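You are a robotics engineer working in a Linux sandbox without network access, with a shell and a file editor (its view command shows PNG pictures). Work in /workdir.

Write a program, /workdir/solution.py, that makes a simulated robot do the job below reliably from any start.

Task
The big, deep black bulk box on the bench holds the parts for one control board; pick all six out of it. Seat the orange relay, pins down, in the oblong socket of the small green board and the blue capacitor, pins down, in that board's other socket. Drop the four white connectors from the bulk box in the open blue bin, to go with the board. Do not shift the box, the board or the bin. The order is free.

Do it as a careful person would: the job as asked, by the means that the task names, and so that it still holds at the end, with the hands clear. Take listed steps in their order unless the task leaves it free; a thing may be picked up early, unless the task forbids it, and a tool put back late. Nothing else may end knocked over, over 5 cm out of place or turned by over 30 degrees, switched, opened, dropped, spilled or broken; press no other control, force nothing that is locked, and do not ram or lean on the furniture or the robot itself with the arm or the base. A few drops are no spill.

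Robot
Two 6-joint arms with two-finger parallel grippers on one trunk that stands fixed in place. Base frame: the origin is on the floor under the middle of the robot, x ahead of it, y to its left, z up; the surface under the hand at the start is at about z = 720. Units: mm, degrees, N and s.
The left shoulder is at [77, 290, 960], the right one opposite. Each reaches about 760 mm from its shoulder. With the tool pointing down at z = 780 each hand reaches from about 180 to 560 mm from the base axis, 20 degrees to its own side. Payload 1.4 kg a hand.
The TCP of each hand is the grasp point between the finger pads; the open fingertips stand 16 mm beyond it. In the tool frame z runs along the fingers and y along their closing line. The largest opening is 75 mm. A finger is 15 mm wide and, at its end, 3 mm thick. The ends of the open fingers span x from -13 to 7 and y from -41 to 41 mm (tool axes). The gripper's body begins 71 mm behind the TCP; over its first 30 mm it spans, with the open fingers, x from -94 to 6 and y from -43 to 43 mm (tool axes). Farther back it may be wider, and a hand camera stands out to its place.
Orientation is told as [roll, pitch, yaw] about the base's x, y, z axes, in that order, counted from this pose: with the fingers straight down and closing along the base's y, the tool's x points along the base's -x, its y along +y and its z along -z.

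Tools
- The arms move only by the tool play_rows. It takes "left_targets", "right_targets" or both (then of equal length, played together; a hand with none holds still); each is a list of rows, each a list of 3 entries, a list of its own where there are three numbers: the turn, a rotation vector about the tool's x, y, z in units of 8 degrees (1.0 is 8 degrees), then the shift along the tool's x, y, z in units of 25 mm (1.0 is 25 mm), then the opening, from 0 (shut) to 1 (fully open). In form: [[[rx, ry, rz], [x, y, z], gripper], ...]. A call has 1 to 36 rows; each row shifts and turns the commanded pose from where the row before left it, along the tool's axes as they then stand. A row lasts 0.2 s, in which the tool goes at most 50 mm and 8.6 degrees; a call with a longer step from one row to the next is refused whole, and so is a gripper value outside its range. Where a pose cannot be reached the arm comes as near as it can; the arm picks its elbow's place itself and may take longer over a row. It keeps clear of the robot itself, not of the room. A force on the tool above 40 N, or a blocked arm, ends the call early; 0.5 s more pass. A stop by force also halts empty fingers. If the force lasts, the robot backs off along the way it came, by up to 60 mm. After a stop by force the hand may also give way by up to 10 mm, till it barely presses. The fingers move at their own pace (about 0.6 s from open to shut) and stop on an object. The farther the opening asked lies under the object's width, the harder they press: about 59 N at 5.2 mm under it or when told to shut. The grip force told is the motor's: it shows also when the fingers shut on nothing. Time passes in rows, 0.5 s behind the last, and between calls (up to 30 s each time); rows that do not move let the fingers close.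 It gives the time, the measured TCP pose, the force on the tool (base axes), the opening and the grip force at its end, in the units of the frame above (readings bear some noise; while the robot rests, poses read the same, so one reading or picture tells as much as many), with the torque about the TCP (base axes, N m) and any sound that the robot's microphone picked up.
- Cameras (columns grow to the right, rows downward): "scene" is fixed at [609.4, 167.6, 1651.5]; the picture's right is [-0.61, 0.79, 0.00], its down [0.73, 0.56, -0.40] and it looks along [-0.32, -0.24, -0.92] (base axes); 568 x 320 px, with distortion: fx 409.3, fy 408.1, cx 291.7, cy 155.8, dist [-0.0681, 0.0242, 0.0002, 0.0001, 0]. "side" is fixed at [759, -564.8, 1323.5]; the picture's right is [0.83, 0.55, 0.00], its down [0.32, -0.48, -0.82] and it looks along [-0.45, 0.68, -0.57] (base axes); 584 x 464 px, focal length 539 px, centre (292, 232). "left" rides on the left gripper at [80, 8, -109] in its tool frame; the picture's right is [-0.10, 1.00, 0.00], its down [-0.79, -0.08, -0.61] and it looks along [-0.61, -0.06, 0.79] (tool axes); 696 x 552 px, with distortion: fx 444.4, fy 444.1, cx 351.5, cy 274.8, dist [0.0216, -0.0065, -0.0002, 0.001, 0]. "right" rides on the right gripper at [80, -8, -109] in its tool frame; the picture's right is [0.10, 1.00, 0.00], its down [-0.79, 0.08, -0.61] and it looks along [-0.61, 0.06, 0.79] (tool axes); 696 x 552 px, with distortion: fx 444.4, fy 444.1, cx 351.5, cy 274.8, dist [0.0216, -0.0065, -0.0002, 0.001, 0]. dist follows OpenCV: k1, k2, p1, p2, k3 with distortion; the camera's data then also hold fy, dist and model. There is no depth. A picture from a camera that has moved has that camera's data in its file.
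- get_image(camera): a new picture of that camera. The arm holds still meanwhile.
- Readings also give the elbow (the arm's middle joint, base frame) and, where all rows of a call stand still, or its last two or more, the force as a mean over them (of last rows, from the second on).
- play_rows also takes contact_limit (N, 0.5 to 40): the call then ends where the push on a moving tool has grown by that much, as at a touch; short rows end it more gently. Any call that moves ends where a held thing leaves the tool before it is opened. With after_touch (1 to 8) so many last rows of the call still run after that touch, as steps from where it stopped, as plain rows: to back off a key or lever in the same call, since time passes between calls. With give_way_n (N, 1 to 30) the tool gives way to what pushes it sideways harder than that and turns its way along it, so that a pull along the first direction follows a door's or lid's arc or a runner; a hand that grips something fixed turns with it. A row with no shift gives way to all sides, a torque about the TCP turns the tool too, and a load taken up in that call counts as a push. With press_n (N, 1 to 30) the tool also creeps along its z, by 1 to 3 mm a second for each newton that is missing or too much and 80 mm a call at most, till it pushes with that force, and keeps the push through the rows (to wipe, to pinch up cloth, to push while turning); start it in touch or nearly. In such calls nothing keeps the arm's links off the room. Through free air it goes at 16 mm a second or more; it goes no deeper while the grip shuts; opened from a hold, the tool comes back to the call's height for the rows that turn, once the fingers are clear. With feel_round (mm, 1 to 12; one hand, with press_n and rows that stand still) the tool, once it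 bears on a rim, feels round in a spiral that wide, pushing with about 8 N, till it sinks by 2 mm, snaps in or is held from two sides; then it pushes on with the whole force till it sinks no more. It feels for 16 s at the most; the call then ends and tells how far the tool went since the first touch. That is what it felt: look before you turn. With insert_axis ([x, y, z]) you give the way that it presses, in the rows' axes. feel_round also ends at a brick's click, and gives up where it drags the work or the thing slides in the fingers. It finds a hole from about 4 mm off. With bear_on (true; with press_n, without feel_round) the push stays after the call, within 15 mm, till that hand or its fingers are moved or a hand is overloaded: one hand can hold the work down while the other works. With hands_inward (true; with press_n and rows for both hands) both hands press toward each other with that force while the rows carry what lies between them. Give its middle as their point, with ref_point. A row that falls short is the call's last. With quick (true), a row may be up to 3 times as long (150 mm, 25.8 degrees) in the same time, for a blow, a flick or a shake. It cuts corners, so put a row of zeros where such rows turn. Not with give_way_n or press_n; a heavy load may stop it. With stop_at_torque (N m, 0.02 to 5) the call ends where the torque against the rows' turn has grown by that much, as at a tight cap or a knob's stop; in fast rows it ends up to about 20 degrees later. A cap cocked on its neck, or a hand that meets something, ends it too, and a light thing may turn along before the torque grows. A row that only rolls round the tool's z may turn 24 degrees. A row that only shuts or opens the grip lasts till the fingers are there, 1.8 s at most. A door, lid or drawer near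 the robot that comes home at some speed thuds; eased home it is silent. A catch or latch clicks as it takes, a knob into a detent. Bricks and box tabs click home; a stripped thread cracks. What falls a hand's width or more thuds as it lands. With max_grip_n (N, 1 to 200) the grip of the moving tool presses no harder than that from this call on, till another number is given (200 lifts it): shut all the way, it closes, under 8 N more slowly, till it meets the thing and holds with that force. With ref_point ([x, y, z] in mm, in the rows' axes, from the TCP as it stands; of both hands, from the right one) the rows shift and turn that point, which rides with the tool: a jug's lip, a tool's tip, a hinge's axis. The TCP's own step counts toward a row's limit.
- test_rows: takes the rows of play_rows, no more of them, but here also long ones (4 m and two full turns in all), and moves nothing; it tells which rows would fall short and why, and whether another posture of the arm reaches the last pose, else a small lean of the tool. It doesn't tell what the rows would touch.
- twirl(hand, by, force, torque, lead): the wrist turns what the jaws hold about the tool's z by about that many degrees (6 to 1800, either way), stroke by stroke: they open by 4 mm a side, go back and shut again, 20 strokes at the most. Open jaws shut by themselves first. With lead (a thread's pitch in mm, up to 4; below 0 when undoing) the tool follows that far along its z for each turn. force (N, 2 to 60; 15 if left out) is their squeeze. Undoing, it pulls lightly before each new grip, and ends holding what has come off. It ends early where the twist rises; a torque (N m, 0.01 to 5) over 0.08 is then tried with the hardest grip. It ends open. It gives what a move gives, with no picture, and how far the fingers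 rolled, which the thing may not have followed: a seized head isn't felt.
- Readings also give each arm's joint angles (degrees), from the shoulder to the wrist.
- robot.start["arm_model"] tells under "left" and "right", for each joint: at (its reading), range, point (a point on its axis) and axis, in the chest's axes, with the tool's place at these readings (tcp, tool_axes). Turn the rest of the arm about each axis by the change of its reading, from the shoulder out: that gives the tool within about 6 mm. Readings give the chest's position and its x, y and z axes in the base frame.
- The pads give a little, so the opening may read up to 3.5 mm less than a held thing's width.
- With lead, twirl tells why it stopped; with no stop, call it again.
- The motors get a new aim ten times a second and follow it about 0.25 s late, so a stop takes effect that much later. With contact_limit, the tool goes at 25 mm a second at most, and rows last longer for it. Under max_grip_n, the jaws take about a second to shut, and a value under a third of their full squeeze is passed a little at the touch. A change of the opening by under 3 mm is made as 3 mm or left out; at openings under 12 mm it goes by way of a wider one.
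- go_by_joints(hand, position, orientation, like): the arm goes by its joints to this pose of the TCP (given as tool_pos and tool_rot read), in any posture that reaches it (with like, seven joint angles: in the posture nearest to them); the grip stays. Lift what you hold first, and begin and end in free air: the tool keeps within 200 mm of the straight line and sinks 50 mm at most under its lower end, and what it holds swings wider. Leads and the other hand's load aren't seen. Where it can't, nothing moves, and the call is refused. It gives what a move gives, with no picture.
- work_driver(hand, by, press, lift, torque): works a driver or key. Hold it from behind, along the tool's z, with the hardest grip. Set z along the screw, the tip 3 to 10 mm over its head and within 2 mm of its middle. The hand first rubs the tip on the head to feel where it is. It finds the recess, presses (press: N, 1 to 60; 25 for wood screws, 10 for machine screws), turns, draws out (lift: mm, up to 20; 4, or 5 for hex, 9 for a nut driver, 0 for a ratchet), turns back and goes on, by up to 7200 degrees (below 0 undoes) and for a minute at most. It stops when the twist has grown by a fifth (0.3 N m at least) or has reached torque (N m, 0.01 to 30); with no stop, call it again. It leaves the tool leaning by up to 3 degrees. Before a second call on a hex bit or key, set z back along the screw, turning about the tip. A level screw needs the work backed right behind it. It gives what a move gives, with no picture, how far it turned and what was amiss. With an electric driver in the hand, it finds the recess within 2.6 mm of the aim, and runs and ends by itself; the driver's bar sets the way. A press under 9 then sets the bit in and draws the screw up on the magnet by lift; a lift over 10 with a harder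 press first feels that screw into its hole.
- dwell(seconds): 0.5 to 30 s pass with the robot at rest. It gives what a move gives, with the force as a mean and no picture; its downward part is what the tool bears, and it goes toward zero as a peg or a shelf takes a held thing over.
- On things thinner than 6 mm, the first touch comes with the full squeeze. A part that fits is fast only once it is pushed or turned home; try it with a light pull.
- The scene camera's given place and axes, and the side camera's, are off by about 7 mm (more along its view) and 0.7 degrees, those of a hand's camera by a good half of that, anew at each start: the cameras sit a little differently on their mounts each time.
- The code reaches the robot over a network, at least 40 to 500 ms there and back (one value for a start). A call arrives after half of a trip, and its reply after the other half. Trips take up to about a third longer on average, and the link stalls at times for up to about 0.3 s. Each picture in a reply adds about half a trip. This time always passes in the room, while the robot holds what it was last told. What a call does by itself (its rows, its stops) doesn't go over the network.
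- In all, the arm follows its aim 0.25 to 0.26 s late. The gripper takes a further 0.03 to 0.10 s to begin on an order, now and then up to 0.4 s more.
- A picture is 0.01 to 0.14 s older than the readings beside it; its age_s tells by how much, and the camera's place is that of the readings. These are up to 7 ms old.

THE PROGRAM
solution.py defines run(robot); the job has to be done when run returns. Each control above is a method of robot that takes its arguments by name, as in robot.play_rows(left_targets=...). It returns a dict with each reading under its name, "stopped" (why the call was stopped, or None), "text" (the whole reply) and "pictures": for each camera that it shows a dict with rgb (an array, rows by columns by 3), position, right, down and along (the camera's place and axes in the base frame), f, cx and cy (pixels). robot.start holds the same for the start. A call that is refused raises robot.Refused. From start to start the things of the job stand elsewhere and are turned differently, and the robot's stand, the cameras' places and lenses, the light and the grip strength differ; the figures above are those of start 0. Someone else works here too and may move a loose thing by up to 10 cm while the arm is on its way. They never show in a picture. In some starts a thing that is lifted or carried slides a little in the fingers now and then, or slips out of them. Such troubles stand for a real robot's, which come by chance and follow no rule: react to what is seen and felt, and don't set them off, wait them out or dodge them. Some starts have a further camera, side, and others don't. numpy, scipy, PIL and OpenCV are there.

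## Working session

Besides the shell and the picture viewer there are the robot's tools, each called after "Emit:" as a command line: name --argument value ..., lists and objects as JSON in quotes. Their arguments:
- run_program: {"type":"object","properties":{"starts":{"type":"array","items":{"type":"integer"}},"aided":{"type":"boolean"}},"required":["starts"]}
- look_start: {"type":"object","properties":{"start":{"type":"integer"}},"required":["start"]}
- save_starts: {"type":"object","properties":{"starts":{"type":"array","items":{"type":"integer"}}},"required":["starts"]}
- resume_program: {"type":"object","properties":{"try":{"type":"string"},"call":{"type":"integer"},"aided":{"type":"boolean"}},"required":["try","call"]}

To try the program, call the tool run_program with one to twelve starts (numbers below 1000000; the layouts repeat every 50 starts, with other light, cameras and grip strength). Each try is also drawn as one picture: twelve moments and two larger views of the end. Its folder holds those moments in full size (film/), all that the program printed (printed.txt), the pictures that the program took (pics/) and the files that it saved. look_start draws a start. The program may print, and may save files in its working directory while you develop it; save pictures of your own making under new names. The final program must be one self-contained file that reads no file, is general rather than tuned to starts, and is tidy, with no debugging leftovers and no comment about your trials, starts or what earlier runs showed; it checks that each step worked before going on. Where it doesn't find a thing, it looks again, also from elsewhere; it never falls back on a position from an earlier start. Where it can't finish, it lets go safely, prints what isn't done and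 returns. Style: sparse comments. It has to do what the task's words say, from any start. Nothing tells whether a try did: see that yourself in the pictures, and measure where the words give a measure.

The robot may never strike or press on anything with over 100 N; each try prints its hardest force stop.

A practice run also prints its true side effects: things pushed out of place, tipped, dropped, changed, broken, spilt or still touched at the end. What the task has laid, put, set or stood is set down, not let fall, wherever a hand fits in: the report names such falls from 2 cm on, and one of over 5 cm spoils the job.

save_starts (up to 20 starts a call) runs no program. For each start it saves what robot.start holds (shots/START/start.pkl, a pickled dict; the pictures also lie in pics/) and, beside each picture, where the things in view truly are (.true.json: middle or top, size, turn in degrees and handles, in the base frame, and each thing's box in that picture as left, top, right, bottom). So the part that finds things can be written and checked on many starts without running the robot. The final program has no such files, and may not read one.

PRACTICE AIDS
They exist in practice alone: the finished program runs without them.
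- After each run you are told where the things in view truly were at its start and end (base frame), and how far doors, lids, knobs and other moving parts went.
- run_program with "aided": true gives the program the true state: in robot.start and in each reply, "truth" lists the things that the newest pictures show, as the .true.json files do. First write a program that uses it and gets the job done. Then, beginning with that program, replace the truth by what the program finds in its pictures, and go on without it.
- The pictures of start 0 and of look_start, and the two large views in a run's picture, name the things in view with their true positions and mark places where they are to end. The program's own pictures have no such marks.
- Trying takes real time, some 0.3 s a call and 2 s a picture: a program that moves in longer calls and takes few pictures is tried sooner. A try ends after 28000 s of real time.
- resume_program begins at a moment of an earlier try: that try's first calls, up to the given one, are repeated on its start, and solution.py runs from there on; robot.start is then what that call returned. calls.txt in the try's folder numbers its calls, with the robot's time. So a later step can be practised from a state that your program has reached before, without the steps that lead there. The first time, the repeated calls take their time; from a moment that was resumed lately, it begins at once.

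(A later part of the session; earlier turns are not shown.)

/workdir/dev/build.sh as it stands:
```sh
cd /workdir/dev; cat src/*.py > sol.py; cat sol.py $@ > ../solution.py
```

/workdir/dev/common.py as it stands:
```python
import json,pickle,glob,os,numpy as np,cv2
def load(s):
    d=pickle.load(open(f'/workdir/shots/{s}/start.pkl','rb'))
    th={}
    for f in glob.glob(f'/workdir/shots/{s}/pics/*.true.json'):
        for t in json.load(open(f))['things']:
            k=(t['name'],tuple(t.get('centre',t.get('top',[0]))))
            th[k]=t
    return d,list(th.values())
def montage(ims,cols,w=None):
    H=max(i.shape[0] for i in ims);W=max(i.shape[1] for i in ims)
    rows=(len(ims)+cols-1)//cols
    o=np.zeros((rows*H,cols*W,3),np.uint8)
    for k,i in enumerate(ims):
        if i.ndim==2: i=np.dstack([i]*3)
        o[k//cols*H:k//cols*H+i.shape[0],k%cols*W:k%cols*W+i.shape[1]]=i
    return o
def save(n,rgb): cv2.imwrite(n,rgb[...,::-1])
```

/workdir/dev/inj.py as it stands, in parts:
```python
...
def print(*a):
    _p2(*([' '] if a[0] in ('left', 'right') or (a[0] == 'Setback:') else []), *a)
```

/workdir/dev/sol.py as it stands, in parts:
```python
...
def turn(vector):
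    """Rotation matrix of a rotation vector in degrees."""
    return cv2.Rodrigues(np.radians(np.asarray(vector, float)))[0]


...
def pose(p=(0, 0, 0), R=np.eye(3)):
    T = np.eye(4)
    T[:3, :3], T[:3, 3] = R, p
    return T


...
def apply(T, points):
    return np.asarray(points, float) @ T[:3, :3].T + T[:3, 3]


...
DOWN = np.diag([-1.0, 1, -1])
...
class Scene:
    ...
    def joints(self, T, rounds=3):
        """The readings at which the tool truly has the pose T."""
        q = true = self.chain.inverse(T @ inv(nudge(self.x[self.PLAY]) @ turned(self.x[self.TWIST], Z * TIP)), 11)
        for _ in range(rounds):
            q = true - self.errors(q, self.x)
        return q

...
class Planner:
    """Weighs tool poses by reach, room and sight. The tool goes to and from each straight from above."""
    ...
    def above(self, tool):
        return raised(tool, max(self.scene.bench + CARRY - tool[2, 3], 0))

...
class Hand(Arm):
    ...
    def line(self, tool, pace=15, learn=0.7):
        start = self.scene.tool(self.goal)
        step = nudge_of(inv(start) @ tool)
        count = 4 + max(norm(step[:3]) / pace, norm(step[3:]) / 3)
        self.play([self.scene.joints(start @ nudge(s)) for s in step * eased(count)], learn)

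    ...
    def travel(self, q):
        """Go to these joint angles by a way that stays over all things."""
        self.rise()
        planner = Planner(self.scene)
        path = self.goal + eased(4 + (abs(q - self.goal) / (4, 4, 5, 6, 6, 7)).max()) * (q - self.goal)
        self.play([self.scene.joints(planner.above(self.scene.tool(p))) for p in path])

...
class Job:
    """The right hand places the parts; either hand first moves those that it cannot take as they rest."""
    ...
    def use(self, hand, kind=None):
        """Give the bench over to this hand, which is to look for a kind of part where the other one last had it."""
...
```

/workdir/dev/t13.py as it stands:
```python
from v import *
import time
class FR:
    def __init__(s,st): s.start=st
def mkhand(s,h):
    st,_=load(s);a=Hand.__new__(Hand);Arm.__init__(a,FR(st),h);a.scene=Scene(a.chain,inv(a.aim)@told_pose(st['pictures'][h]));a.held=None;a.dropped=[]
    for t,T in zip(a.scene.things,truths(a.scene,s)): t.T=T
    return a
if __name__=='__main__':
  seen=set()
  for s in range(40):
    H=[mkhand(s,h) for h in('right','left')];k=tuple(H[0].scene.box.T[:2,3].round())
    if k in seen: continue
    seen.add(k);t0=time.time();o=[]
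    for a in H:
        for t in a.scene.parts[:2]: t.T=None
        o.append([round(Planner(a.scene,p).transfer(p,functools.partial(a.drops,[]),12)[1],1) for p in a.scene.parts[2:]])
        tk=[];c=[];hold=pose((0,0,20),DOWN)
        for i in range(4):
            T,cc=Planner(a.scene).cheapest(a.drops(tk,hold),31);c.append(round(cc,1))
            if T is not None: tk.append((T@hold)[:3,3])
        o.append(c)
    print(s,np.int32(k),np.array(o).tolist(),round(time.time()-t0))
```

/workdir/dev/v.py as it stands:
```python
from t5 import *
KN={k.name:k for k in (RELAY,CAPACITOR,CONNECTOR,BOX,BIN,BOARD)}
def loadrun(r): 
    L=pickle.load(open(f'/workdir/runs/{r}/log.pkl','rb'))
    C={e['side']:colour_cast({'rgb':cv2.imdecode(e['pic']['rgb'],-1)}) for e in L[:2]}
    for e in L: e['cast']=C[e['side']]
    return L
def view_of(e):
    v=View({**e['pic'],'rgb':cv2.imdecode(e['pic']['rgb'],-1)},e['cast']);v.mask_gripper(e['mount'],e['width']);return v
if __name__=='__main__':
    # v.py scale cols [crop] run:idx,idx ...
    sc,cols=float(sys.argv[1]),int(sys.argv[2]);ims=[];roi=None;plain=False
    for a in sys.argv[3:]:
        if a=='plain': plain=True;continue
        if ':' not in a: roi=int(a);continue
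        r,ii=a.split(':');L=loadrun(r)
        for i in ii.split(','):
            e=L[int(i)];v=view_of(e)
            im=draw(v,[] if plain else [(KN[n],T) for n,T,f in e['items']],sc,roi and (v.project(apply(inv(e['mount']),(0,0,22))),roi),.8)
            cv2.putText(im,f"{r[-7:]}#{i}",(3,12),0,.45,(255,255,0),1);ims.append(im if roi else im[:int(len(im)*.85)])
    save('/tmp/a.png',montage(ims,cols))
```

View /tmp/a.png

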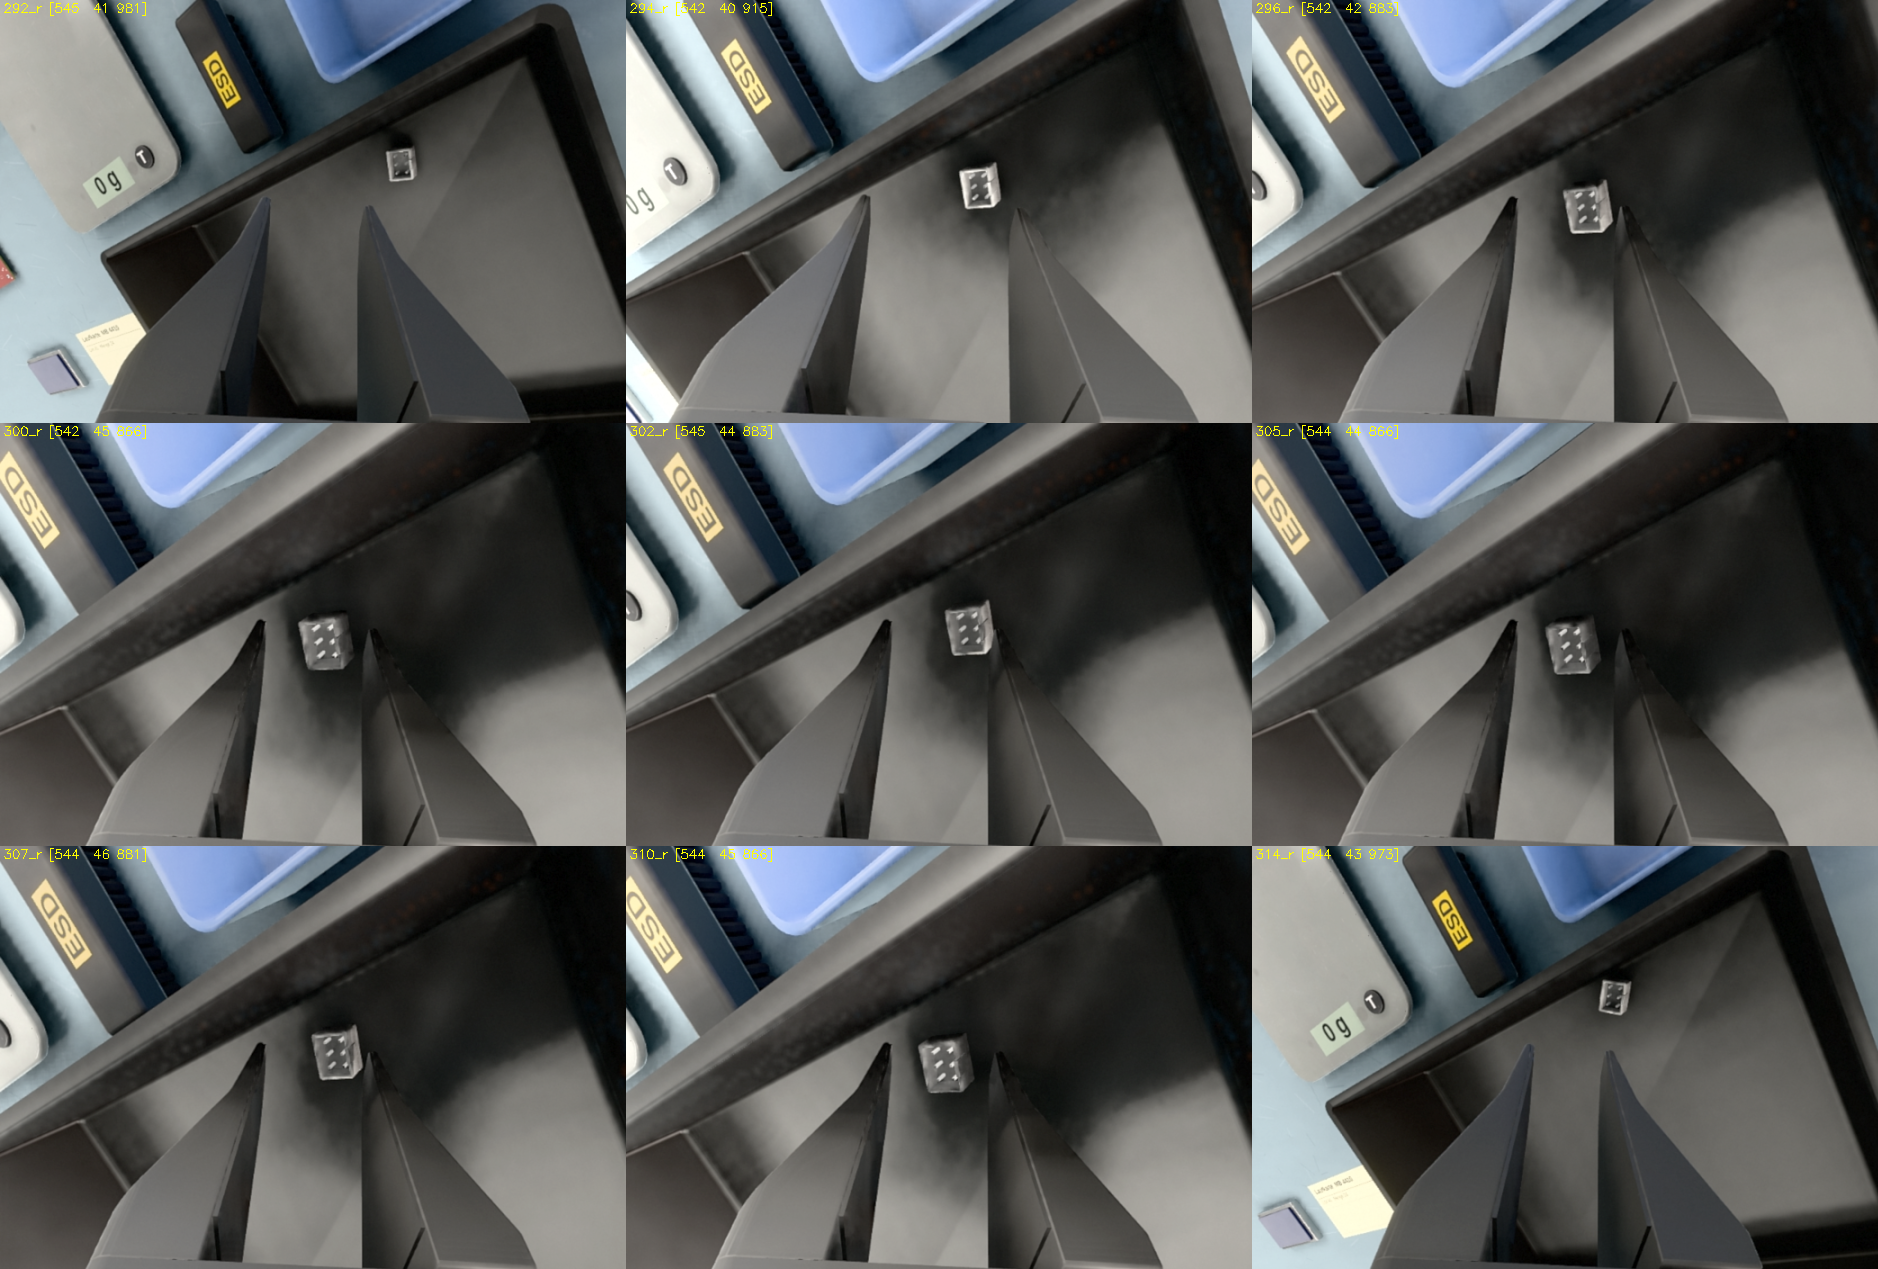

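```bash
cd /workdir/dev; cp ../solution.py /tmp/clean_025.py; cat > x3.py <<'EOF'


def run(robot):
    s = robot.start
    print({k: s[k] for k in s if k.startswith('right')})
    for c in ('scene', 'side', 'right'):
        try:
            r = robot.get_image(camera=c)
            print([(t.get('name'), t.get('middle'), t.get('turn')) for t in r['truth'] if 'box' in t['name'] or 'conn' in t['name']])
        except Exception as e: print(c, repr(e))
    print(list(s), list(s['pictures']))
EOF
bash build.sh x3.py; head -30 rp.py; cat rec.py | head -30; cat inj.py
```

```text
# replay of logged pictures through the present perception
from rec import *
from multiprocessing import Pool
def go(a):
    run,_,n=a.partition(':');L=loadrun(run)[:int(n or 999)];s=int(run.split('start')[1])%50;H={};out=[];cv2.setNumThreads(1);t0=time.time()
    for i,e in enumerate(L):
        first=e['side'] not in H
        if first:
            h=H[e['side']]=mkhand(s,e['side']);h.scene.mount=e['mount'];h.looked_from=h.q
            st,_=load(s);h.told_mount=inv(h.aim)@told_pose(st['pictures'][e['side']])
            for t in h.scene.things:t.T=None
        h=H[e['side']];sc=h.scene;h.cast=e['cast'];h.width=e['width']
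        n,T,_=e['items'][-1] if e['items'] else ('',0,0)
        held=e.get('held',n in('relay','capacitor','connector') and e['width']<29 and norm((e['mount']@T)[:3,3])<45 and abs(apply(e['mount']@T,KN[n].middle)[1])<1)
        if held:
            if not h.held:
                h.held=min([t for t in sc.parts if t.kind.name==n],key=lambda t:100 if t.T is None else norm(t.middle-(e['camera']@T)[:3,3]));h.held.T=None
            h.hold=h.gripped=e['mount']@T
        else: h.held=None
        was=[t.T is not None for t in sc.things]
        lk=h.take_in({**e['pic'],'rgb':cv2.imdecode(e['pic']['rgb'],-1)});high=lk.camera[2,3]>960
        out+=[f"{i}-{t.kind.name[:3]}" for t,w in zip(sc.things,was) if w and t.T is None and t.kind is not CONNECTOR]
        was=[t.T is not None for t in sc.things]
        if high:
            for t in (sc.board,sc.box,sc.bin)[:2 if first else 3] if e['side']=='right' else (sc.box,):
                if t.T is None: lk.find_large(t)
        if not held:
            h.spot_parts(lk)
            if high:
              for k in (RELAY,CAPACITOR,CONNECTOR):
from t13 import *
np.set_printoptions(precision=1, suppress=True, linewidth=200)
def hand_at(run,i):
    L=loadrun(run);e=L[i];s=int(run.split('start')[1])%50
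    h=mkhand(s,e['side']);sc=h.scene;sc.mount=e['mount'];sc.x[:20]=e['x'][:20];h.width=e['width'];h.hold=None
    if 'P' in e: sc.P=e['P'].astype(float)
    for t in sc.things: t.T=None
    for k,(n,T,f) in enumerate(e['items']):
        t=next(t for t in sc.things if t.kind.name==n and t.T is None)
        if k==len(e['items'])-1 and t.kind.small and norm((e['mount']@T)[:3,3])<45 and e['width']<30 and any(x[0] in('box','bin') for x in e['items']): h.held=t;h.hold=h.gripped=e['mount']@T
        else: t.T=e['camera']@T
    h.q=h.goal=sc.joints(e['camera']@inv(e['mount']))
    return h,e


# ---- development: drop each kind once on its way ----
_DONE = set()
@_wrap(Arm, 'play')
def _(old, self, path, *a, **k):
    h = getattr(self, 'held', None)
    if h and h.kind not in _DONE:
        rng = np.random.default_rng(int(abs(self.robot.start['right_tool_pos'][0]) * 10) + len(_DONE))
        lift = rng.uniform() < 0.6 and h.kind is not CONNECTOR
        if len(path) > 8 and (lift or abs(path[-1][0] - path[0][0]) > 12):
            _DONE.add(h.kind)
            old(self, path[:max(1, int(len(path) * rng.uniform(.35, .7)))]); print('INJECT', h.kind.name, self.tool[:3, 3])
            self.grip(self.width + 8); self.grip(0); raise Setback('injected')
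    old(self, path, *a, **k)
_p2 = print
def print(*a):
    _p2(*([' '] if a[0] in ('left', 'right') or (a[0] == 'Setback:') else []), *a)
```

Emit:
resume_program --try "026_start48" --call 255 --aided true

```text
start 48: the program ran to its end; ended at 516 s after 3 calls; force stops 0; side effects: bulk box is still touched; picture: runs/027_start48/film.png
truly, at the start (base frame, mm): orange relay middle [410.0, 105.0, 736.0], turned -90.0 degrees; green board relay socket top [374.0, -100.0, 728.0], turned 38.0 degrees; blue capacitor middle [470.0, 105.0, 738.0], turned -90.0 degrees; green board capacitor socket top [421.0, -63.0, 728.0], turned 38.0 degrees; white connector middle [470.0, 200.0, 732.0], turned -70.0 degrees; blue parts bin middle [645.0, 10.0, 745.0], turned -90.0 degrees; white connector middle [475.0, 160.0, 732.0], turned -20.0 degrees; white connector middle [415.0, 200.0, 732.0], turned -90.0 degrees; white connector middle [410.0, 160.0, 732.0], turned -45.0 degrees; green control board middle [409.0, -88.0, 727.0], turned 38.0 degrees; black bulk box middle [430.0, 160.0, 762.0], turned 0.0 degrees; parts scale tare button middle [604.0, 285.0, 739.0], slid to -0.0 (shut 0.0, open 2.0); board brush middle [610.0, 180.0, 736.0], turned 0.0 degrees; job card middle [450.0, 500.0, 720.0], turned -90.0 degrees; flux remover spray button middle [720.0, 185.0, 862.0], slid to -0.0 (shut 0.0, open 3.0); sponge middle [630.0, -160.0, 736.0]
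truly, at the end (base frame, mm): orange relay middle [373.0, -100.0, 740.0], turned -142.0 degrees; green board relay socket top [374.0, -100.0, 728.0], turned 38.0 degrees; blue capacitor middle [420.0, -64.0, 742.0], turned -169.0 degrees; green board capacitor socket top [421.0, -63.0, 728.0], turned 38.0 degrees; white connector middle [692.0, -12.0, 732.0], turned 79.0 degrees; blue parts bin middle [645.0, 10.0, 745.0], turned -90.0 degrees; white connector middle [518.0, 106.0, 732.0], turned -17.0 degrees; white connector middle [660.0, -32.0, 732.0], turned 27.0 degrees; white connector middle [654.0, -65.0, 732.0], turned 82.0 degrees; black bulk box middle [431.0, 160.0, 762.0], turned 0.0 degrees; board brush middle [610.0, 180.0, 736.0], turned 0.0 degrees; parts scale tare button middle [604.0, 285.0, 739.0], slid to -0.0 (shut 0.0, open 2.0); green control board middle [409.0, -88.0, 727.0], turned 38.0 degrees; flux remover can middle [720.0, 185.0, 785.0], turned -90.0 degrees; flux remover spray button middle [720.0, 185.0, 862.0], slid to -0.0 (shut 0.0, open 3.0); label printer switch middle [800.0, 113.0, 789.0], turned to 0.0 degrees (shut 0.0, open 60.0)
truly, parts that move: parts scale tare button slides from 0 (shut) to 2 (open) mm: -0 at the start, -0 to -0 on the way, -0 at the end; flux remover spray button slides from 0 (shut) to 3 (open) mm: -0 at the start, -0 to -0 on the way, -0 at the end; top cabinet drawer slides from 0 (shut) to 420 (open) mm: 0 at the start, 0 to 0 on the way, 0 at the end; print button slides from 0 (shut) to 3 (open) mm: -0 at the start, -0 to -0 on the way, -0 at the end; label printer switch turns from 0 (shut) to 60 (open) degrees: 0 at the start, 0 to 0 on the way, 0 at the end
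{'right_tool_pos': [516.0, 111.4, 751.5], 'right_tool_rot': [-24.2, 10.0, 142.9], 'right_ft_force': [-0.8, -1.9, 2.0], 'right_torque': [-0.05, 0.03, 0.0], 'right_gripper_width': 35.5, 'right_gripper_force': 0.0, 'right_joint angles': [48.0, 70.6, 0.0, 53.5, 30.8, 97.1, -98.6], 'right_elbow': [240.1, -100.0, 1047.9], "right joints allow a turn about the tool's z of": [50.0, -10.0]}
[('white connector', None, None), ('white connector', None, None), ('white connector', None, None), ('white connector', None, None), ('black bulk box', None, None)]
[('white connector', None, None), ('white connector', None, None), ('white connector', None, None), ('white connector', None, None), ('black bulk box', None, None)]
[('white connector', None, None), ('white connector', None, None), ('white connector', None, None), ('white connector', None, None), ('black bulk box', None, None)]
['stopped', 'text', 'time', 'left_tool_pos', 'left_tool_rot', 'left_ft_force', 'left_torque', 'left_gripper_width', 'left_gripper_force', 'left_joint angles', 'left_elbow', 'right_tool_pos', 'right_tool_rot', 'right_ft_force', 'right_torque', 'right_gripper_width', 'right_gripper_force', 'right_joint angles', 'right_elbow', "right joints allow a turn about the tool's z of", 'chest position', 'chest axes', 'truth', 'pictures', 'arm_model'] []
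```

```bash
cd /workdir/runs/027_start48; ls pics | tail -5; ls film; python - <<'EOF'
import cv2,glob,numpy as np
fs=sorted(glob.glob('pics/*scene.png'))[-1:],sorted(glob.glob('pics/*side.png'))[-1:]
ims=[cv2.resize(np.uint8(255*(cv2.imread(f[0])/255)**.7),None,fx=2.6,fy=2.6,interpolation=cv2.INTER_CUBIC) for f in fs if f]
w=min(i.shape[1] for i in ims)
cv2.imwrite('/tmp/a.png',np.vstack([i[:,:w] for i in ims]))
EOF
```

```text
301_scene.png
302_side.json
302_side.png
303_right.json
303_right.png
00_0s.png
01_31s.png
02_56s.png
03_85s.png
04_110s.png
05_142s.png
06_176s.png
07_224s.png
08_278s.png
09_369s.png
10_460s.png
11_516s.png
```

View /tmp/a.png

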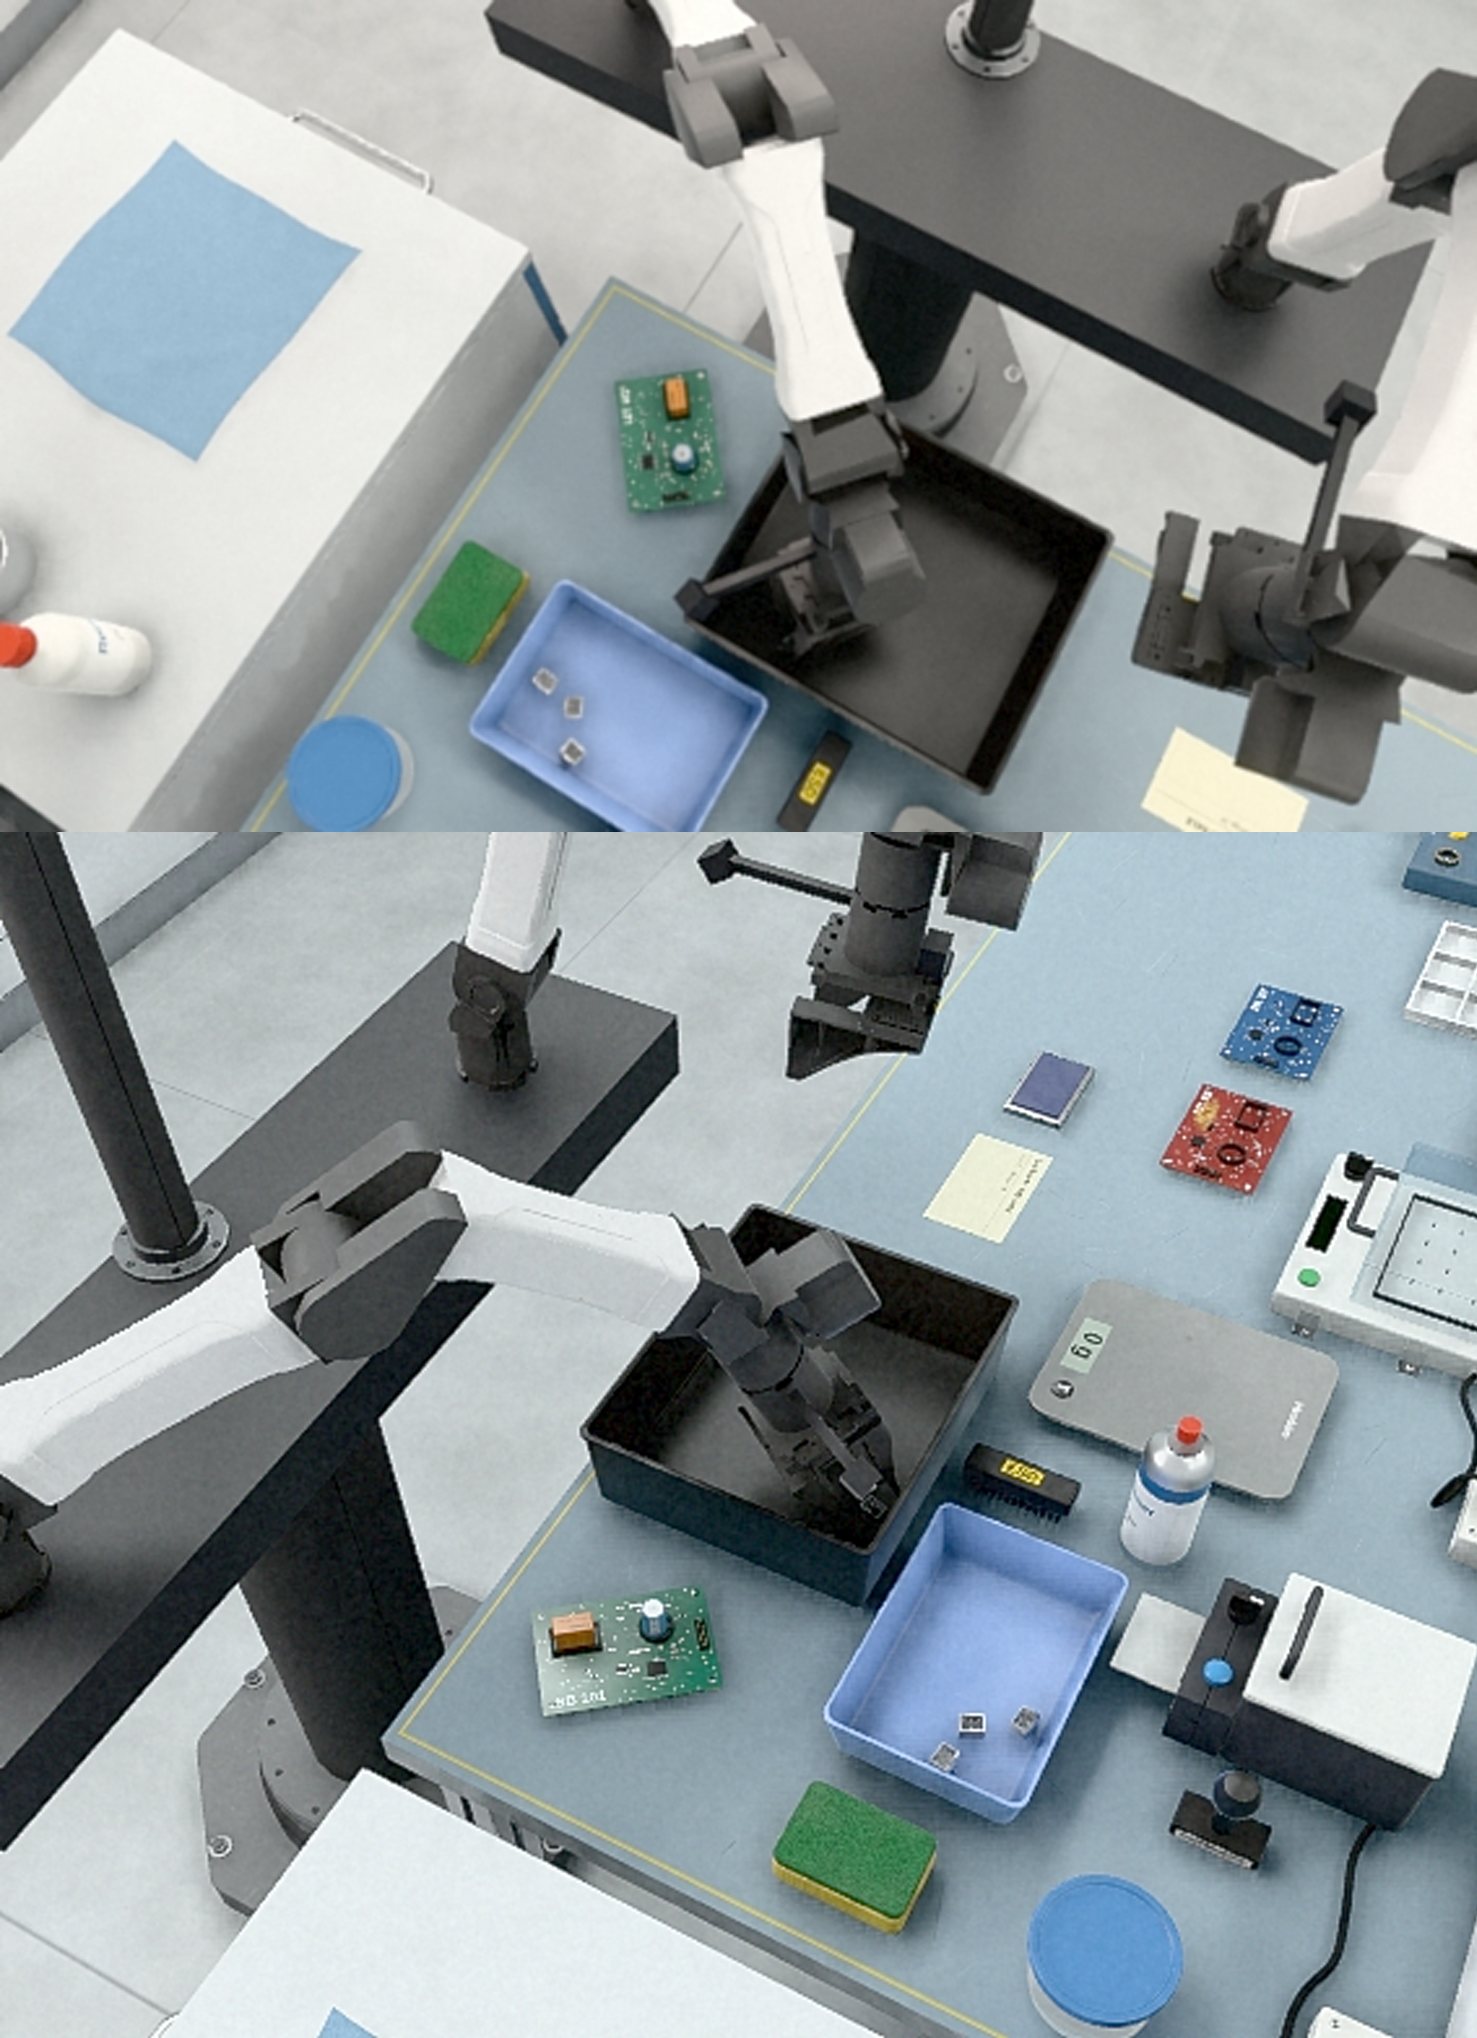

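```bash
cd /workdir/dev; cat > x3.py <<'EOF'


def run(robot):
    s = robot.start
    print({k: s[k] for k in s if k.endswith(('pos', 'rot', 'force', 'width', 'angles'))})
    for c in ('scene', 'side'):
        try: r = robot.get_image(camera=c)
        except Exception as e: print(c, repr(e))
EOF
bash build.sh x3.py
```

```text
(no output)
```

Emit:
resume_program --try "026_start48" --call 268

```text
start 48: the program ran to its end; ended at 539 s after 2 calls; force stops 0; side effects: none; picture: runs/028_start48/film.png
truly, at the start (base frame, mm): orange relay middle [410.0, 105.0, 736.0], turned -90.0 degrees; green board relay socket top [374.0, -100.0, 728.0], turned 38.0 degrees; blue capacitor middle [470.0, 105.0, 738.0], turned -90.0 degrees; green board capacitor socket top [421.0, -63.0, 728.0], turned 38.0 degrees; white connector middle [470.0, 200.0, 732.0], turned -70.0 degrees; blue parts bin middle [645.0, 10.0, 745.0], turned -90.0 degrees; white connector middle [475.0, 160.0, 732.0], turned -20.0 degrees; white connector middle [415.0, 200.0, 732.0], turned -90.0 degrees; white connector middle [410.0, 160.0, 732.0], turned -45.0 degrees; green control board middle [409.0, -88.0, 727.0], turned 38.0 degrees; black bulk box middle [430.0, 160.0, 762.0], turned 0.0 degrees; parts scale tare button middle [604.0, 285.0, 739.0], slid to -0.0 (shut 0.0, open 2.0); board brush middle [610.0, 180.0, 736.0], turned 0.0 degrees; job card middle [450.0, 500.0, 720.0], turned -90.0 degrees; flux remover spray button middle [720.0, 185.0, 862.0], slid to -0.0 (shut 0.0, open 3.0); sponge middle [630.0, -160.0, 736.0]
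truly, at the end (base frame, mm): orange relay middle [373.0, -100.0, 740.0], turned -142.0 degrees; green board relay socket top [374.0, -100.0, 728.0], turned 38.0 degrees; blue capacitor middle [420.0, -64.0, 742.0], turned -169.0 degrees; green board capacitor socket top [421.0, -63.0, 728.0], turned 38.0 degrees; white connector middle [692.0, -12.0, 732.0], turned 79.0 degrees; blue parts bin middle [645.0, 10.0, 745.0], turned -90.0 degrees; white connector middle [530.0, 119.0, 732.0], turned -35.0 degrees; white connector middle [660.0, -32.0, 732.0], turned 27.0 degrees; white connector middle [654.0, -65.0, 732.0], turned 82.0 degrees; black bulk box middle [432.0, 161.0, 762.0], turned 0.0 degrees; board brush middle [610.0, 180.0, 736.0], turned 0.0 degrees; parts scale tare button middle [604.0, 285.0, 739.0], slid to -0.0 (shut 0.0, open 2.0); flux remover can middle [720.0, 185.0, 785.0], turned -90.0 degrees; green control board middle [409.0, -88.0, 727.0], turned 38.0 degrees; flux remover spray button middle [720.0, 185.0, 862.0], slid to -0.0 (shut 0.0, open 3.0); label printer switch middle [800.0, 113.0, 789.0], turned to 0.0 degrees (shut 0.0, open 60.0)
truly, parts that move: parts scale tare button slides from 0 (shut) to 2 (open) mm: -0 at the start, -0 to -0 on the way, -0 at the end; flux remover spray button slides from 0 (shut) to 3 (open) mm: -0 at the start, -0 to -0 on the way, -0 at the end; label printer switch turns from 0 (shut) to 60 (open) degrees: 0 at the start, 0 to 0 on the way, 0 at the end
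{'left_tool_pos': [336.1, 347.8, 962.1], 'left_tool_rot': [-0.5, 1.0, 10.4], 'left_ft_force': [1.2, 0.5, -0.4], 'left_mean force': [1.6, 0.29, 0.08], 'left_gripper_width': 74.9, 'left_gripper_force': 0.1, 'left_joint angles': [-10.1, 12.4, 0.0, 95.1, 73.5, 89.5, 0.3], 'right_tool_pos': [520.2, 112.8, 752.7], 'right_tool_rot': [-24.7, 10.4, 142.8], 'right_ft_force': [-0.7, -0.6, 1.9], 'right_mean force': [-0.33, -0.43, 1.95], 'right_gripper_width': 24.5, 'right_gripper_force': 0.0, 'right_joint angles': [47.9, 71.2, 0.0, 52.3, 30.8, 97.3, -98.9]}
```

Emit:
resume_program --try "026_start48" --call 426

```text
start 48: the program ran to its end; ended at 853 s after 2 calls; force stops 0; side effects: none; picture: runs/029_start48/film.png
truly, at the start (base frame, mm): orange relay middle [410.0, 105.0, 736.0], turned -90.0 degrees; green board relay socket top [374.0, -100.0, 728.0], turned 38.0 degrees; blue capacitor middle [470.0, 105.0, 738.0], turned -90.0 degrees; green board capacitor socket top [421.0, -63.0, 728.0], turned 38.0 degrees; white connector middle [470.0, 200.0, 732.0], turned -70.0 degrees; blue parts bin middle [645.0, 10.0, 745.0], turned -90.0 degrees; white connector middle [475.0, 160.0, 732.0], turned -20.0 degrees; white connector middle [415.0, 200.0, 732.0], turned -90.0 degrees; white connector middle [410.0, 160.0, 732.0], turned -45.0 degrees; green control board middle [409.0, -88.0, 727.0], turned 38.0 degrees; black bulk box middle [430.0, 160.0, 762.0], turned 0.0 degrees; parts scale tare button middle [604.0, 285.0, 739.0], slid to -0.0 (shut 0.0, open 2.0); board brush middle [610.0, 180.0, 736.0], turned 0.0 degrees; job card middle [450.0, 500.0, 720.0], turned -90.0 degrees; flux remover spray button middle [720.0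, 185.0, 862.0], slid to -0.0 (shut 0.0, open 3.0); sponge middle [630.0, -160.0, 736.0]
truly, at the end (base frame, mm): orange relay middle [373.0, -100.0, 740.0], turned -142.0 degrees; green board relay socket top [374.0, -100.0, 728.0], turned 38.0 degrees; blue capacitor middle [420.0, -64.0, 742.0], turned -169.0 degrees; green board capacitor socket top [421.0, -63.0, 728.0], turned 38.0 degrees; white connector middle [692.0, -12.0, 732.0], turned 79.0 degrees; blue parts bin middle [645.0, 10.0, 745.0], turned -90.0 degrees; white connector middle [531.0, 117.0, 732.0], turned -35.0 degrees; white connector middle [660.0, -32.0, 732.0], turned 27.0 degrees; white connector middle [654.0, -65.0, 732.0], turned 82.0 degrees; black bulk box middle [434.0, 161.0, 762.0], turned 1.0 degrees; board brush middle [610.0, 180.0, 736.0], turned 0.0 degrees; parts scale tare button middle [604.0, 285.0, 739.0], slid to -0.0 (shut 0.0, open 2.0); flux remover can middle [720.0, 185.0, 785.0], turned -90.0 degrees; green control board middle [409.0, -88.0, 727.0], turned 38.0 degrees; flux remover spray button middle [720.0, 185.0, 862.0], slid to -0.0 (shut 0.0, open 3.0); parts scale middle [690.0, 340.0, 729.0], turned -90.0 degrees
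truly, parts that move: parts scale tare button slides from 0 (shut) to 2 (open) mm: -0 at the start, -0 to -0 on the way, -0 at the end; flux remover spray button slides from 0 (shut) to 3 (open) mm: -0 at the start, -0 to -0 on the way, -0 at the end; label printer switch turns from 0 (shut) to 60 (open) degrees: 0 at the start, 0 to 0 on the way, 0 at the end; top cabinet drawer slides from 0 (shut) to 420 (open) mm: 0 at the start, 0 to 0 on the way, 0 at the end; print button slides from 0 (shut) to 3 (open) mm: -0 at the start, -0 to -0 on the way, -0 at the end
{'left_tool_pos': [512.2, 106.5, 768.7], 'left_tool_rot': [36.6, -41.3, -59.7], 'left_ft_force': [-3.3, 2.2, 2.2], 'left_gripper_width': 30.8, 'left_gripper_force': 0.1, 'left_joint angles': [30.1, 42.0, 0.0, 118.9, -32.3, 104.9, -22.6], 'right_tool_pos': [343.7, -349.8, 963.0], 'right_tool_rot': [0.1, 0.1, -9.9], 'right_ft_force': [-2.9, 1.0, -0.9], 'right_gripper_width': 74.9, 'right_gripper_force': 0.0, 'right_joint angles': [-10.0, 13.3, 0.0, 93.6, 73.2, 89.9, -0.1]}
```

```bash
cd /workdir/dev; cat > x3.py <<'EOF'


def run(robot):
    def go(tag, g, n=4, z=0, **k):
        r = robot.play_rows(right_targets=[[[0, 0, 0], [0, 0, z], g / 75]] * n, **k)
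        print(tag, r['time'], r['right_gripper_width'], r['right_gripper_force'], r['right_tool_pos'], r['stopped'])
    print(robot.start['time'], robot.start['right_gripper_width'], robot.start['right_tool_rot'])
    go('6', 0, max_grip_n=6)
    go('6 again', 0)
    robot.get_image(camera='right')
    for f in (12, 20, 30, 45, 200):
        go(f, 0, max_grip_n=f)
    robot.get_image(camera='right')
    go('open', 31, max_grip_n=12)
    robot.get_image(camera='right')
    go('up', 31, z=-0.4)
    go('shut', 0)
    go('shut', 0)
    go('open', 75)
    go('shut', 0, max_grip_n=6)
    go('open', 50)
    go('open', 31, n=8)
EOF
bash build.sh x3.py
```

```text
(no output)
```

Emit:
resume_program --try "026_start42" --call 101

```text
start 42: the program ran to its end; ended at 210 s after 18 calls; force stops 0; side effects: none; picture: runs/030_start42/film.png
truly, at the start (base frame, mm): orange relay middle [360.0, 105.0, 736.0], turned -90.0 degrees; green board relay socket top [264.0, -153.0, 728.0], turned 32.0 degrees; blue capacitor middle [420.0, 105.0, 738.0], turned -90.0 degrees; green board capacitor socket top [315.0, -122.0, 728.0], turned 32.0 degrees; white connector middle [420.0, 200.0, 732.0], turned -70.0 degrees; blue parts bin middle [595.0, 10.0, 745.0], turned -90.0 degrees; white connector middle [425.0, 160.0, 732.0], turned -20.0 degrees; white connector middle [365.0, 200.0, 732.0], turned -90.0 degrees; white connector middle [360.0, 160.0, 732.0], turned -45.0 degrees; black bulk box middle [380.0, 160.0, 762.0], turned 0.0 degrees; green control board middle [300.0, -145.0, 727.0], turned 32.0 degrees; board brush middle [560.0, 180.0, 736.0], turned 0.0 degrees; parts scale tare button middle [554.0, 285.0, 739.0], slid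 to -0.0 (shut 0.0, open 2.0); flux remover spray button middle [670.0, 185.0, 862.0], slid to -0.0 (shut 0.0, open 3.0); job card middle [400.0, 500.0, 720.0], turned -90.0 degrees; flux remover can middle [670.0, 185.0, 785.0], turned -90.0 degrees
truly, at the end (base frame, mm): orange relay middle [262.0, -153.0, 737.0], turned 33.0 degrees; green board relay socket top [264.0, -153.0, 725.0], turned 32.0 degrees; blue capacitor middle [312.0, -121.0, 742.0], turned 98.0 degrees; green board capacitor socket top [315.0, -122.0, 728.0], turned 32.0 degrees; white connector middle [419.0, 200.0, 732.0], turned -70.0 degrees; blue parts bin middle [595.0, 10.0, 745.0], turned -90.0 degrees; white connector middle [425.0, 159.0, 732.0], turned -20.0 degrees; white connector middle [364.0, 200.0, 732.0], turned -90.0 degrees; white connector middle [356.0, 157.0, 732.0], turned -45.0 degrees; black bulk box middle [380.0, 160.0, 762.0], turned 0.0 degrees; board brush middle [560.0, 180.0, 736.0], turned 0.0 degrees; parts scale tare button middle [554.0, 285.0, 739.0], slid to -0.0 (shut 0.0, open 2.0); job card middle [400.0, 500.0, 720.0], turned -90.0 degrees; green control board middle [300.0, -145.0, 727.0], turned 32.0 degrees; flux remover can middle [670.0, 185.0, 785.0], turned -90.0 degrees; flux remover spray button middle [670.0, 185.0, 862.0], slid to -0.0 (shut 0.0, open 3.0)
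truly, parts that move: parts scale tare button slides from 0 (shut) to 2 (open) mm: -0 at the start, -0 to -0 on the way, -0 at the end; flux remover spray button slides from 0 (shut) to 3 (open) mm: -0 at the start, -0 to -0 on the way, -0 at the end; top cabinet drawer slides from 0 (shut) to 420 (open) mm: 0 at the start, 0 to 0 on the way, 0 at the end; print button slides from 0 (shut) to 3 (open) mm: -0 at the start, -0 to -0 on the way, -0 at the end
178.9 31.0 [16.8, -1.2, -43.4]
6 181.5 14.3 6.5 [344.7, 180.3, 752.0] None
6 again 182.9 14.3 5.7 [344.6, 180.2, 751.9] None
12 184.4 14.3 10.7 [344.4, 180.3, 751.8] None
20 185.8 13.9 16.1 [344.7, 180.3, 751.9] None
30 187.2 13.9 27.5 [344.4, 180.5, 751.8] None
45 188.5 13.6 58.2 [344.3, 179.7, 751.7] None
200 189.9 13.6 58.0 [344.3, 179.7, 751.7] None
open 191.6 30.4 0.1 [345.4, 181.5, 752.7] None
up 193.1 30.4 0.0 [336.0, 170.4, 779.2] None
shut 196.1 0.0 44.4 [334.8, 168.5, 778.3] None
shut 197.5 0.0 44.3 [334.8, 168.5, 778.3] None
open 199.3 74.7 0.1 [334.3, 167.8, 778.4] None
shut 205.3 0.0 15.5 [333.2, 166.6, 777.7] None
open 206.9 49.9 0.0 [333.7, 166.9, 778.1] None
open 210.1 31.0 0.0 [333.4, 167.2, 778.4] None
```

Emit:
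save_starts --starts '[40,41,42,43,44,45,46,47,48,49]'

```text
shots/40: start.pkl, pics/000_scene.true.json, pics/000_right.true.json, pics/000_left.true.json, pics/000_side.true.json
shots/41: start.pkl, pics/000_scene.true.json, pics/000_right.true.json, pics/000_left.true.json, pics/000_side.true.json
shots/42: start.pkl, pics/000_scene.true.json, pics/000_right.true.json, pics/000_left.true.json, pics/000_side.true.json
shots/43: start.pkl, pics/000_scene.true.json, pics/000_right.true.json, pics/000_left.true.json, pics/000_side.true.json
shots/44: start.pkl, pics/000_scene.true.json, pics/000_right.true.json, pics/000_left.true.json, pics/000_side.true.json
shots/45: start.pkl, pics/000_scene.true.json, pics/000_right.true.json, pics/000_left.true.json, pics/000_side.true.json
shots/46: start.pkl, pics/000_scene.true.json, pics/000_right.true.json, pics/000_left.true.json, pics/000_side.true.json
shots/47: start.pkl, pics/000_scene.true.json, pics/000_right.true.json, pics/000_left.true.json, pics/000_side.true.json
shots/48: start.pkl, pics/000_scene.true.json, pics/000_right.true.json, pics/000_left.true.json, pics/000_side.true.json
shots/49: start.pkl, pics/000_scene.true.json, pics/000_right.true.json, pics/000_left.true.json, pics/000_side.true.json
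```

```bash
cd /workdir/dev; cat > x3.py <<'EOF'


def run(robot):
    def go(tag, g, n=4, z=0, x=0, **k):
        r = robot.play_rows(right_targets=[[[0, 0, 0], [x, 0, z], g / 75]] * n, **k)
        print(tag, r['time'], r['right_gripper_width'], r['right_gripper_force'], r['right_tool_pos'], r['stopped'])
    job = Job(robot); h = job.right; job.use(h)
    p = apply(h.scene.box.T, (0, -136, 85 + 16 - 9))
    tool = pose(p, turn(Z * 55) @ DOWN)
    h.travel(h.scene.joints(Planner(h.scene).above(tool))); h.line(tool); h.line(tool)
    go('2', 0, max_grip_n=2)
    go('4', 0, max_grip_n=9)
    robot.get_image(camera='right')
    go('up', 0, n=1, z=-5.5, quick=True)
    go('up', 0, n=1, z=-2.5, quick=True)
    go('side', 0, n=1, x=3.5, quick=True)
    go('shut', 0)
    go('shut', 0)
    robot.get_image(camera='right')
EOF
bash build.sh x3.py
```

```text
(no output)
```

Emit:
run_program --starts '[42]'

```text
start 42: the program ran to its end; ended at 38 s after 18 calls; force stops 0; side effects: none; picture: runs/032_start42/film.png
truly, at the start (base frame, mm): orange relay middle [360.0, 105.0, 736.0], turned -90.0 degrees; green board relay socket top [264.0, -153.0, 728.0], turned 32.0 degrees; blue capacitor middle [420.0, 105.0, 738.0], turned -90.0 degrees; green board capacitor socket top [315.0, -122.0, 728.0], turned 32.0 degrees; white connector middle [420.0, 200.0, 732.0], turned -70.0 degrees; blue parts bin middle [595.0, 10.0, 745.0], turned -90.0 degrees; white connector middle [425.0, 160.0, 732.0], turned -20.0 degrees; white connector middle [365.0, 200.0, 732.0], turned -90.0 degrees; white connector middle [360.0, 160.0, 732.0], turned -45.0 degrees; black bulk box middle [380.0, 160.0, 762.0], turned 0.0 degrees; green control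 board middle [300.0, -145.0, 727.0], turned 32.0 degrees; board brush middle [560.0, 180.0, 736.0], turned 0.0 degrees; parts scale tare button middle [554.0, 285.0, 739.0], slid to -0.0 (shut 0.0, open 2.0); flux remover spray button middle [670.0, 185.0, 862.0], slid to -0.0 (shut 0.0, open 3.0); job card middle [400.0, 500.0, 720.0], turned -90.0 degrees; flux remover can middle [670.0, 185.0, 785.0], turned -90.0 degrees
truly, at the end (base frame, mm): orange relay middle [353.0, 102.0, 736.0], turned -87.0 degrees; green board relay socket top [264.0, -153.0, 728.0], turned 32.0 degrees; blue capacitor middle [413.0, 106.0, 738.0], turned -87.0 degrees; green board capacitor socket top [315.0, -122.0, 728.0], turned 32.0 degrees; white connector middle [407.0, 200.0, 732.0], turned -67.0 degrees; blue parts bin middle [595.0, 10.0, 745.0], turned -90.0 degrees; white connector middle [415.0, 161.0, 732.0], turned -17.0 degrees; white connector middle [352.0, 197.0, 732.0], turned -87.0 degrees; white connector middle [350.0, 157.0, 732.0], turned -42.0 degrees; green control board middle [300.0, -145.0, 727.0], turned 32.0 degrees; job card middle [400.0, 500.0, 720.0], turned -90.0 degrees; black bulk box middle [370.0, 158.0, 762.0], turned 3.0 degrees; parts scale tare button middle [554.0, 285.0, 739.0], slid to -0.0 (shut 0.0, open 2.0); sponge middle [580.0, -160.0, 736.0]; board brush middle [560.0, 180.0, 736.0], turned 0.0 degrees; parts scale middle [640.0, 340.0, 729.0], turned -90.0 degrees
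truly, parts that move: parts scale tare button slides from 0 (shut) to 2 (open) mm: -0 at the start, -0 to -0 on the way, -0 at the end; flux remover spray button slides from 0 (shut) to 3 (open) mm: -0 at the start, -0 to -0 on the way, -0 at the end; top cabinet drawer slides from 0 (shut) to 420 (open) mm: 0 at the start, 0 to 0 on the way, 0 at the end
2 29.8 32.5 2.2 [372.7, 37.8, 813.1] None
4 31.2 27.3 7.0 [374.1, 39.9, 814.0] None
up 32.9 6.5 0.0 [375.1, 48.2, 936.4] None
up 33.7 0.0 6.8 [375.2, 48.0, 936.8] None
side 34.6 0.0 6.8 [312.1, -36.5, 941.7] None
shut 36.0 0.0 7.2 [310.6, -38.1, 939.3] None
shut 37.4 0.0 6.7 [310.6, -38.2, 939.3] None
```

```bash
cd /workdir/dev; python -c "
import json;d=json.load(open('/workdir/shots/42/pics/000_scene.true.json'));print(str(d)[:900])"; grep -n "def truths" -A22 v.py common.py | head -40
```

```text
{'time_s': 0.0, 'things': [{'name': 'orange relay', 'centre': [360.0, 105.0, 736.0], 'size': [29.0, 15.0, 24.0], 'yaw': -90.0, 'tilt': 0, 'foot_top_z': [724.0, 748.0], 'box': [306, 146, 316, 158]}, {'name': 'green board relay socket', 'top': [264.0, -153.0, 728.0], 'size': [32.0, 18.0], 'yaw': 32.0}, {'name': 'blue capacitor', 'centre': [420.0, 105.0, 738.0], 'size': [18.0, 18.0, 28.0], 'yaw': -90.0, 'tilt': 0, 'foot_top_z': [724.0, 752.0], 'box': [324, 159, 331, 168]}, {'name': 'green board capacitor socket', 'top': [315.0, -122.0, 728.0], 'size': [20.0, 20.0], 'yaw': 32.0}, {'name': 'white connector', 'centre': [420.0, 200.0, 732.0], 'size': [18.0, 14.0, 16.0], 'yaw': -70.0, 'tilt': 0, 'foot_top_z': [724.0, 740.0], 'box': [342, 138, 349, 145]}, {'name': 'blue parts bin', 'centre': [595.0, 10.0, 745.0], 'size': [210.0, 150.0, 50.0], 'yaw': -90.0, 'tilt': 0, 'foot_top_z': [720.0, 770.0],
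```

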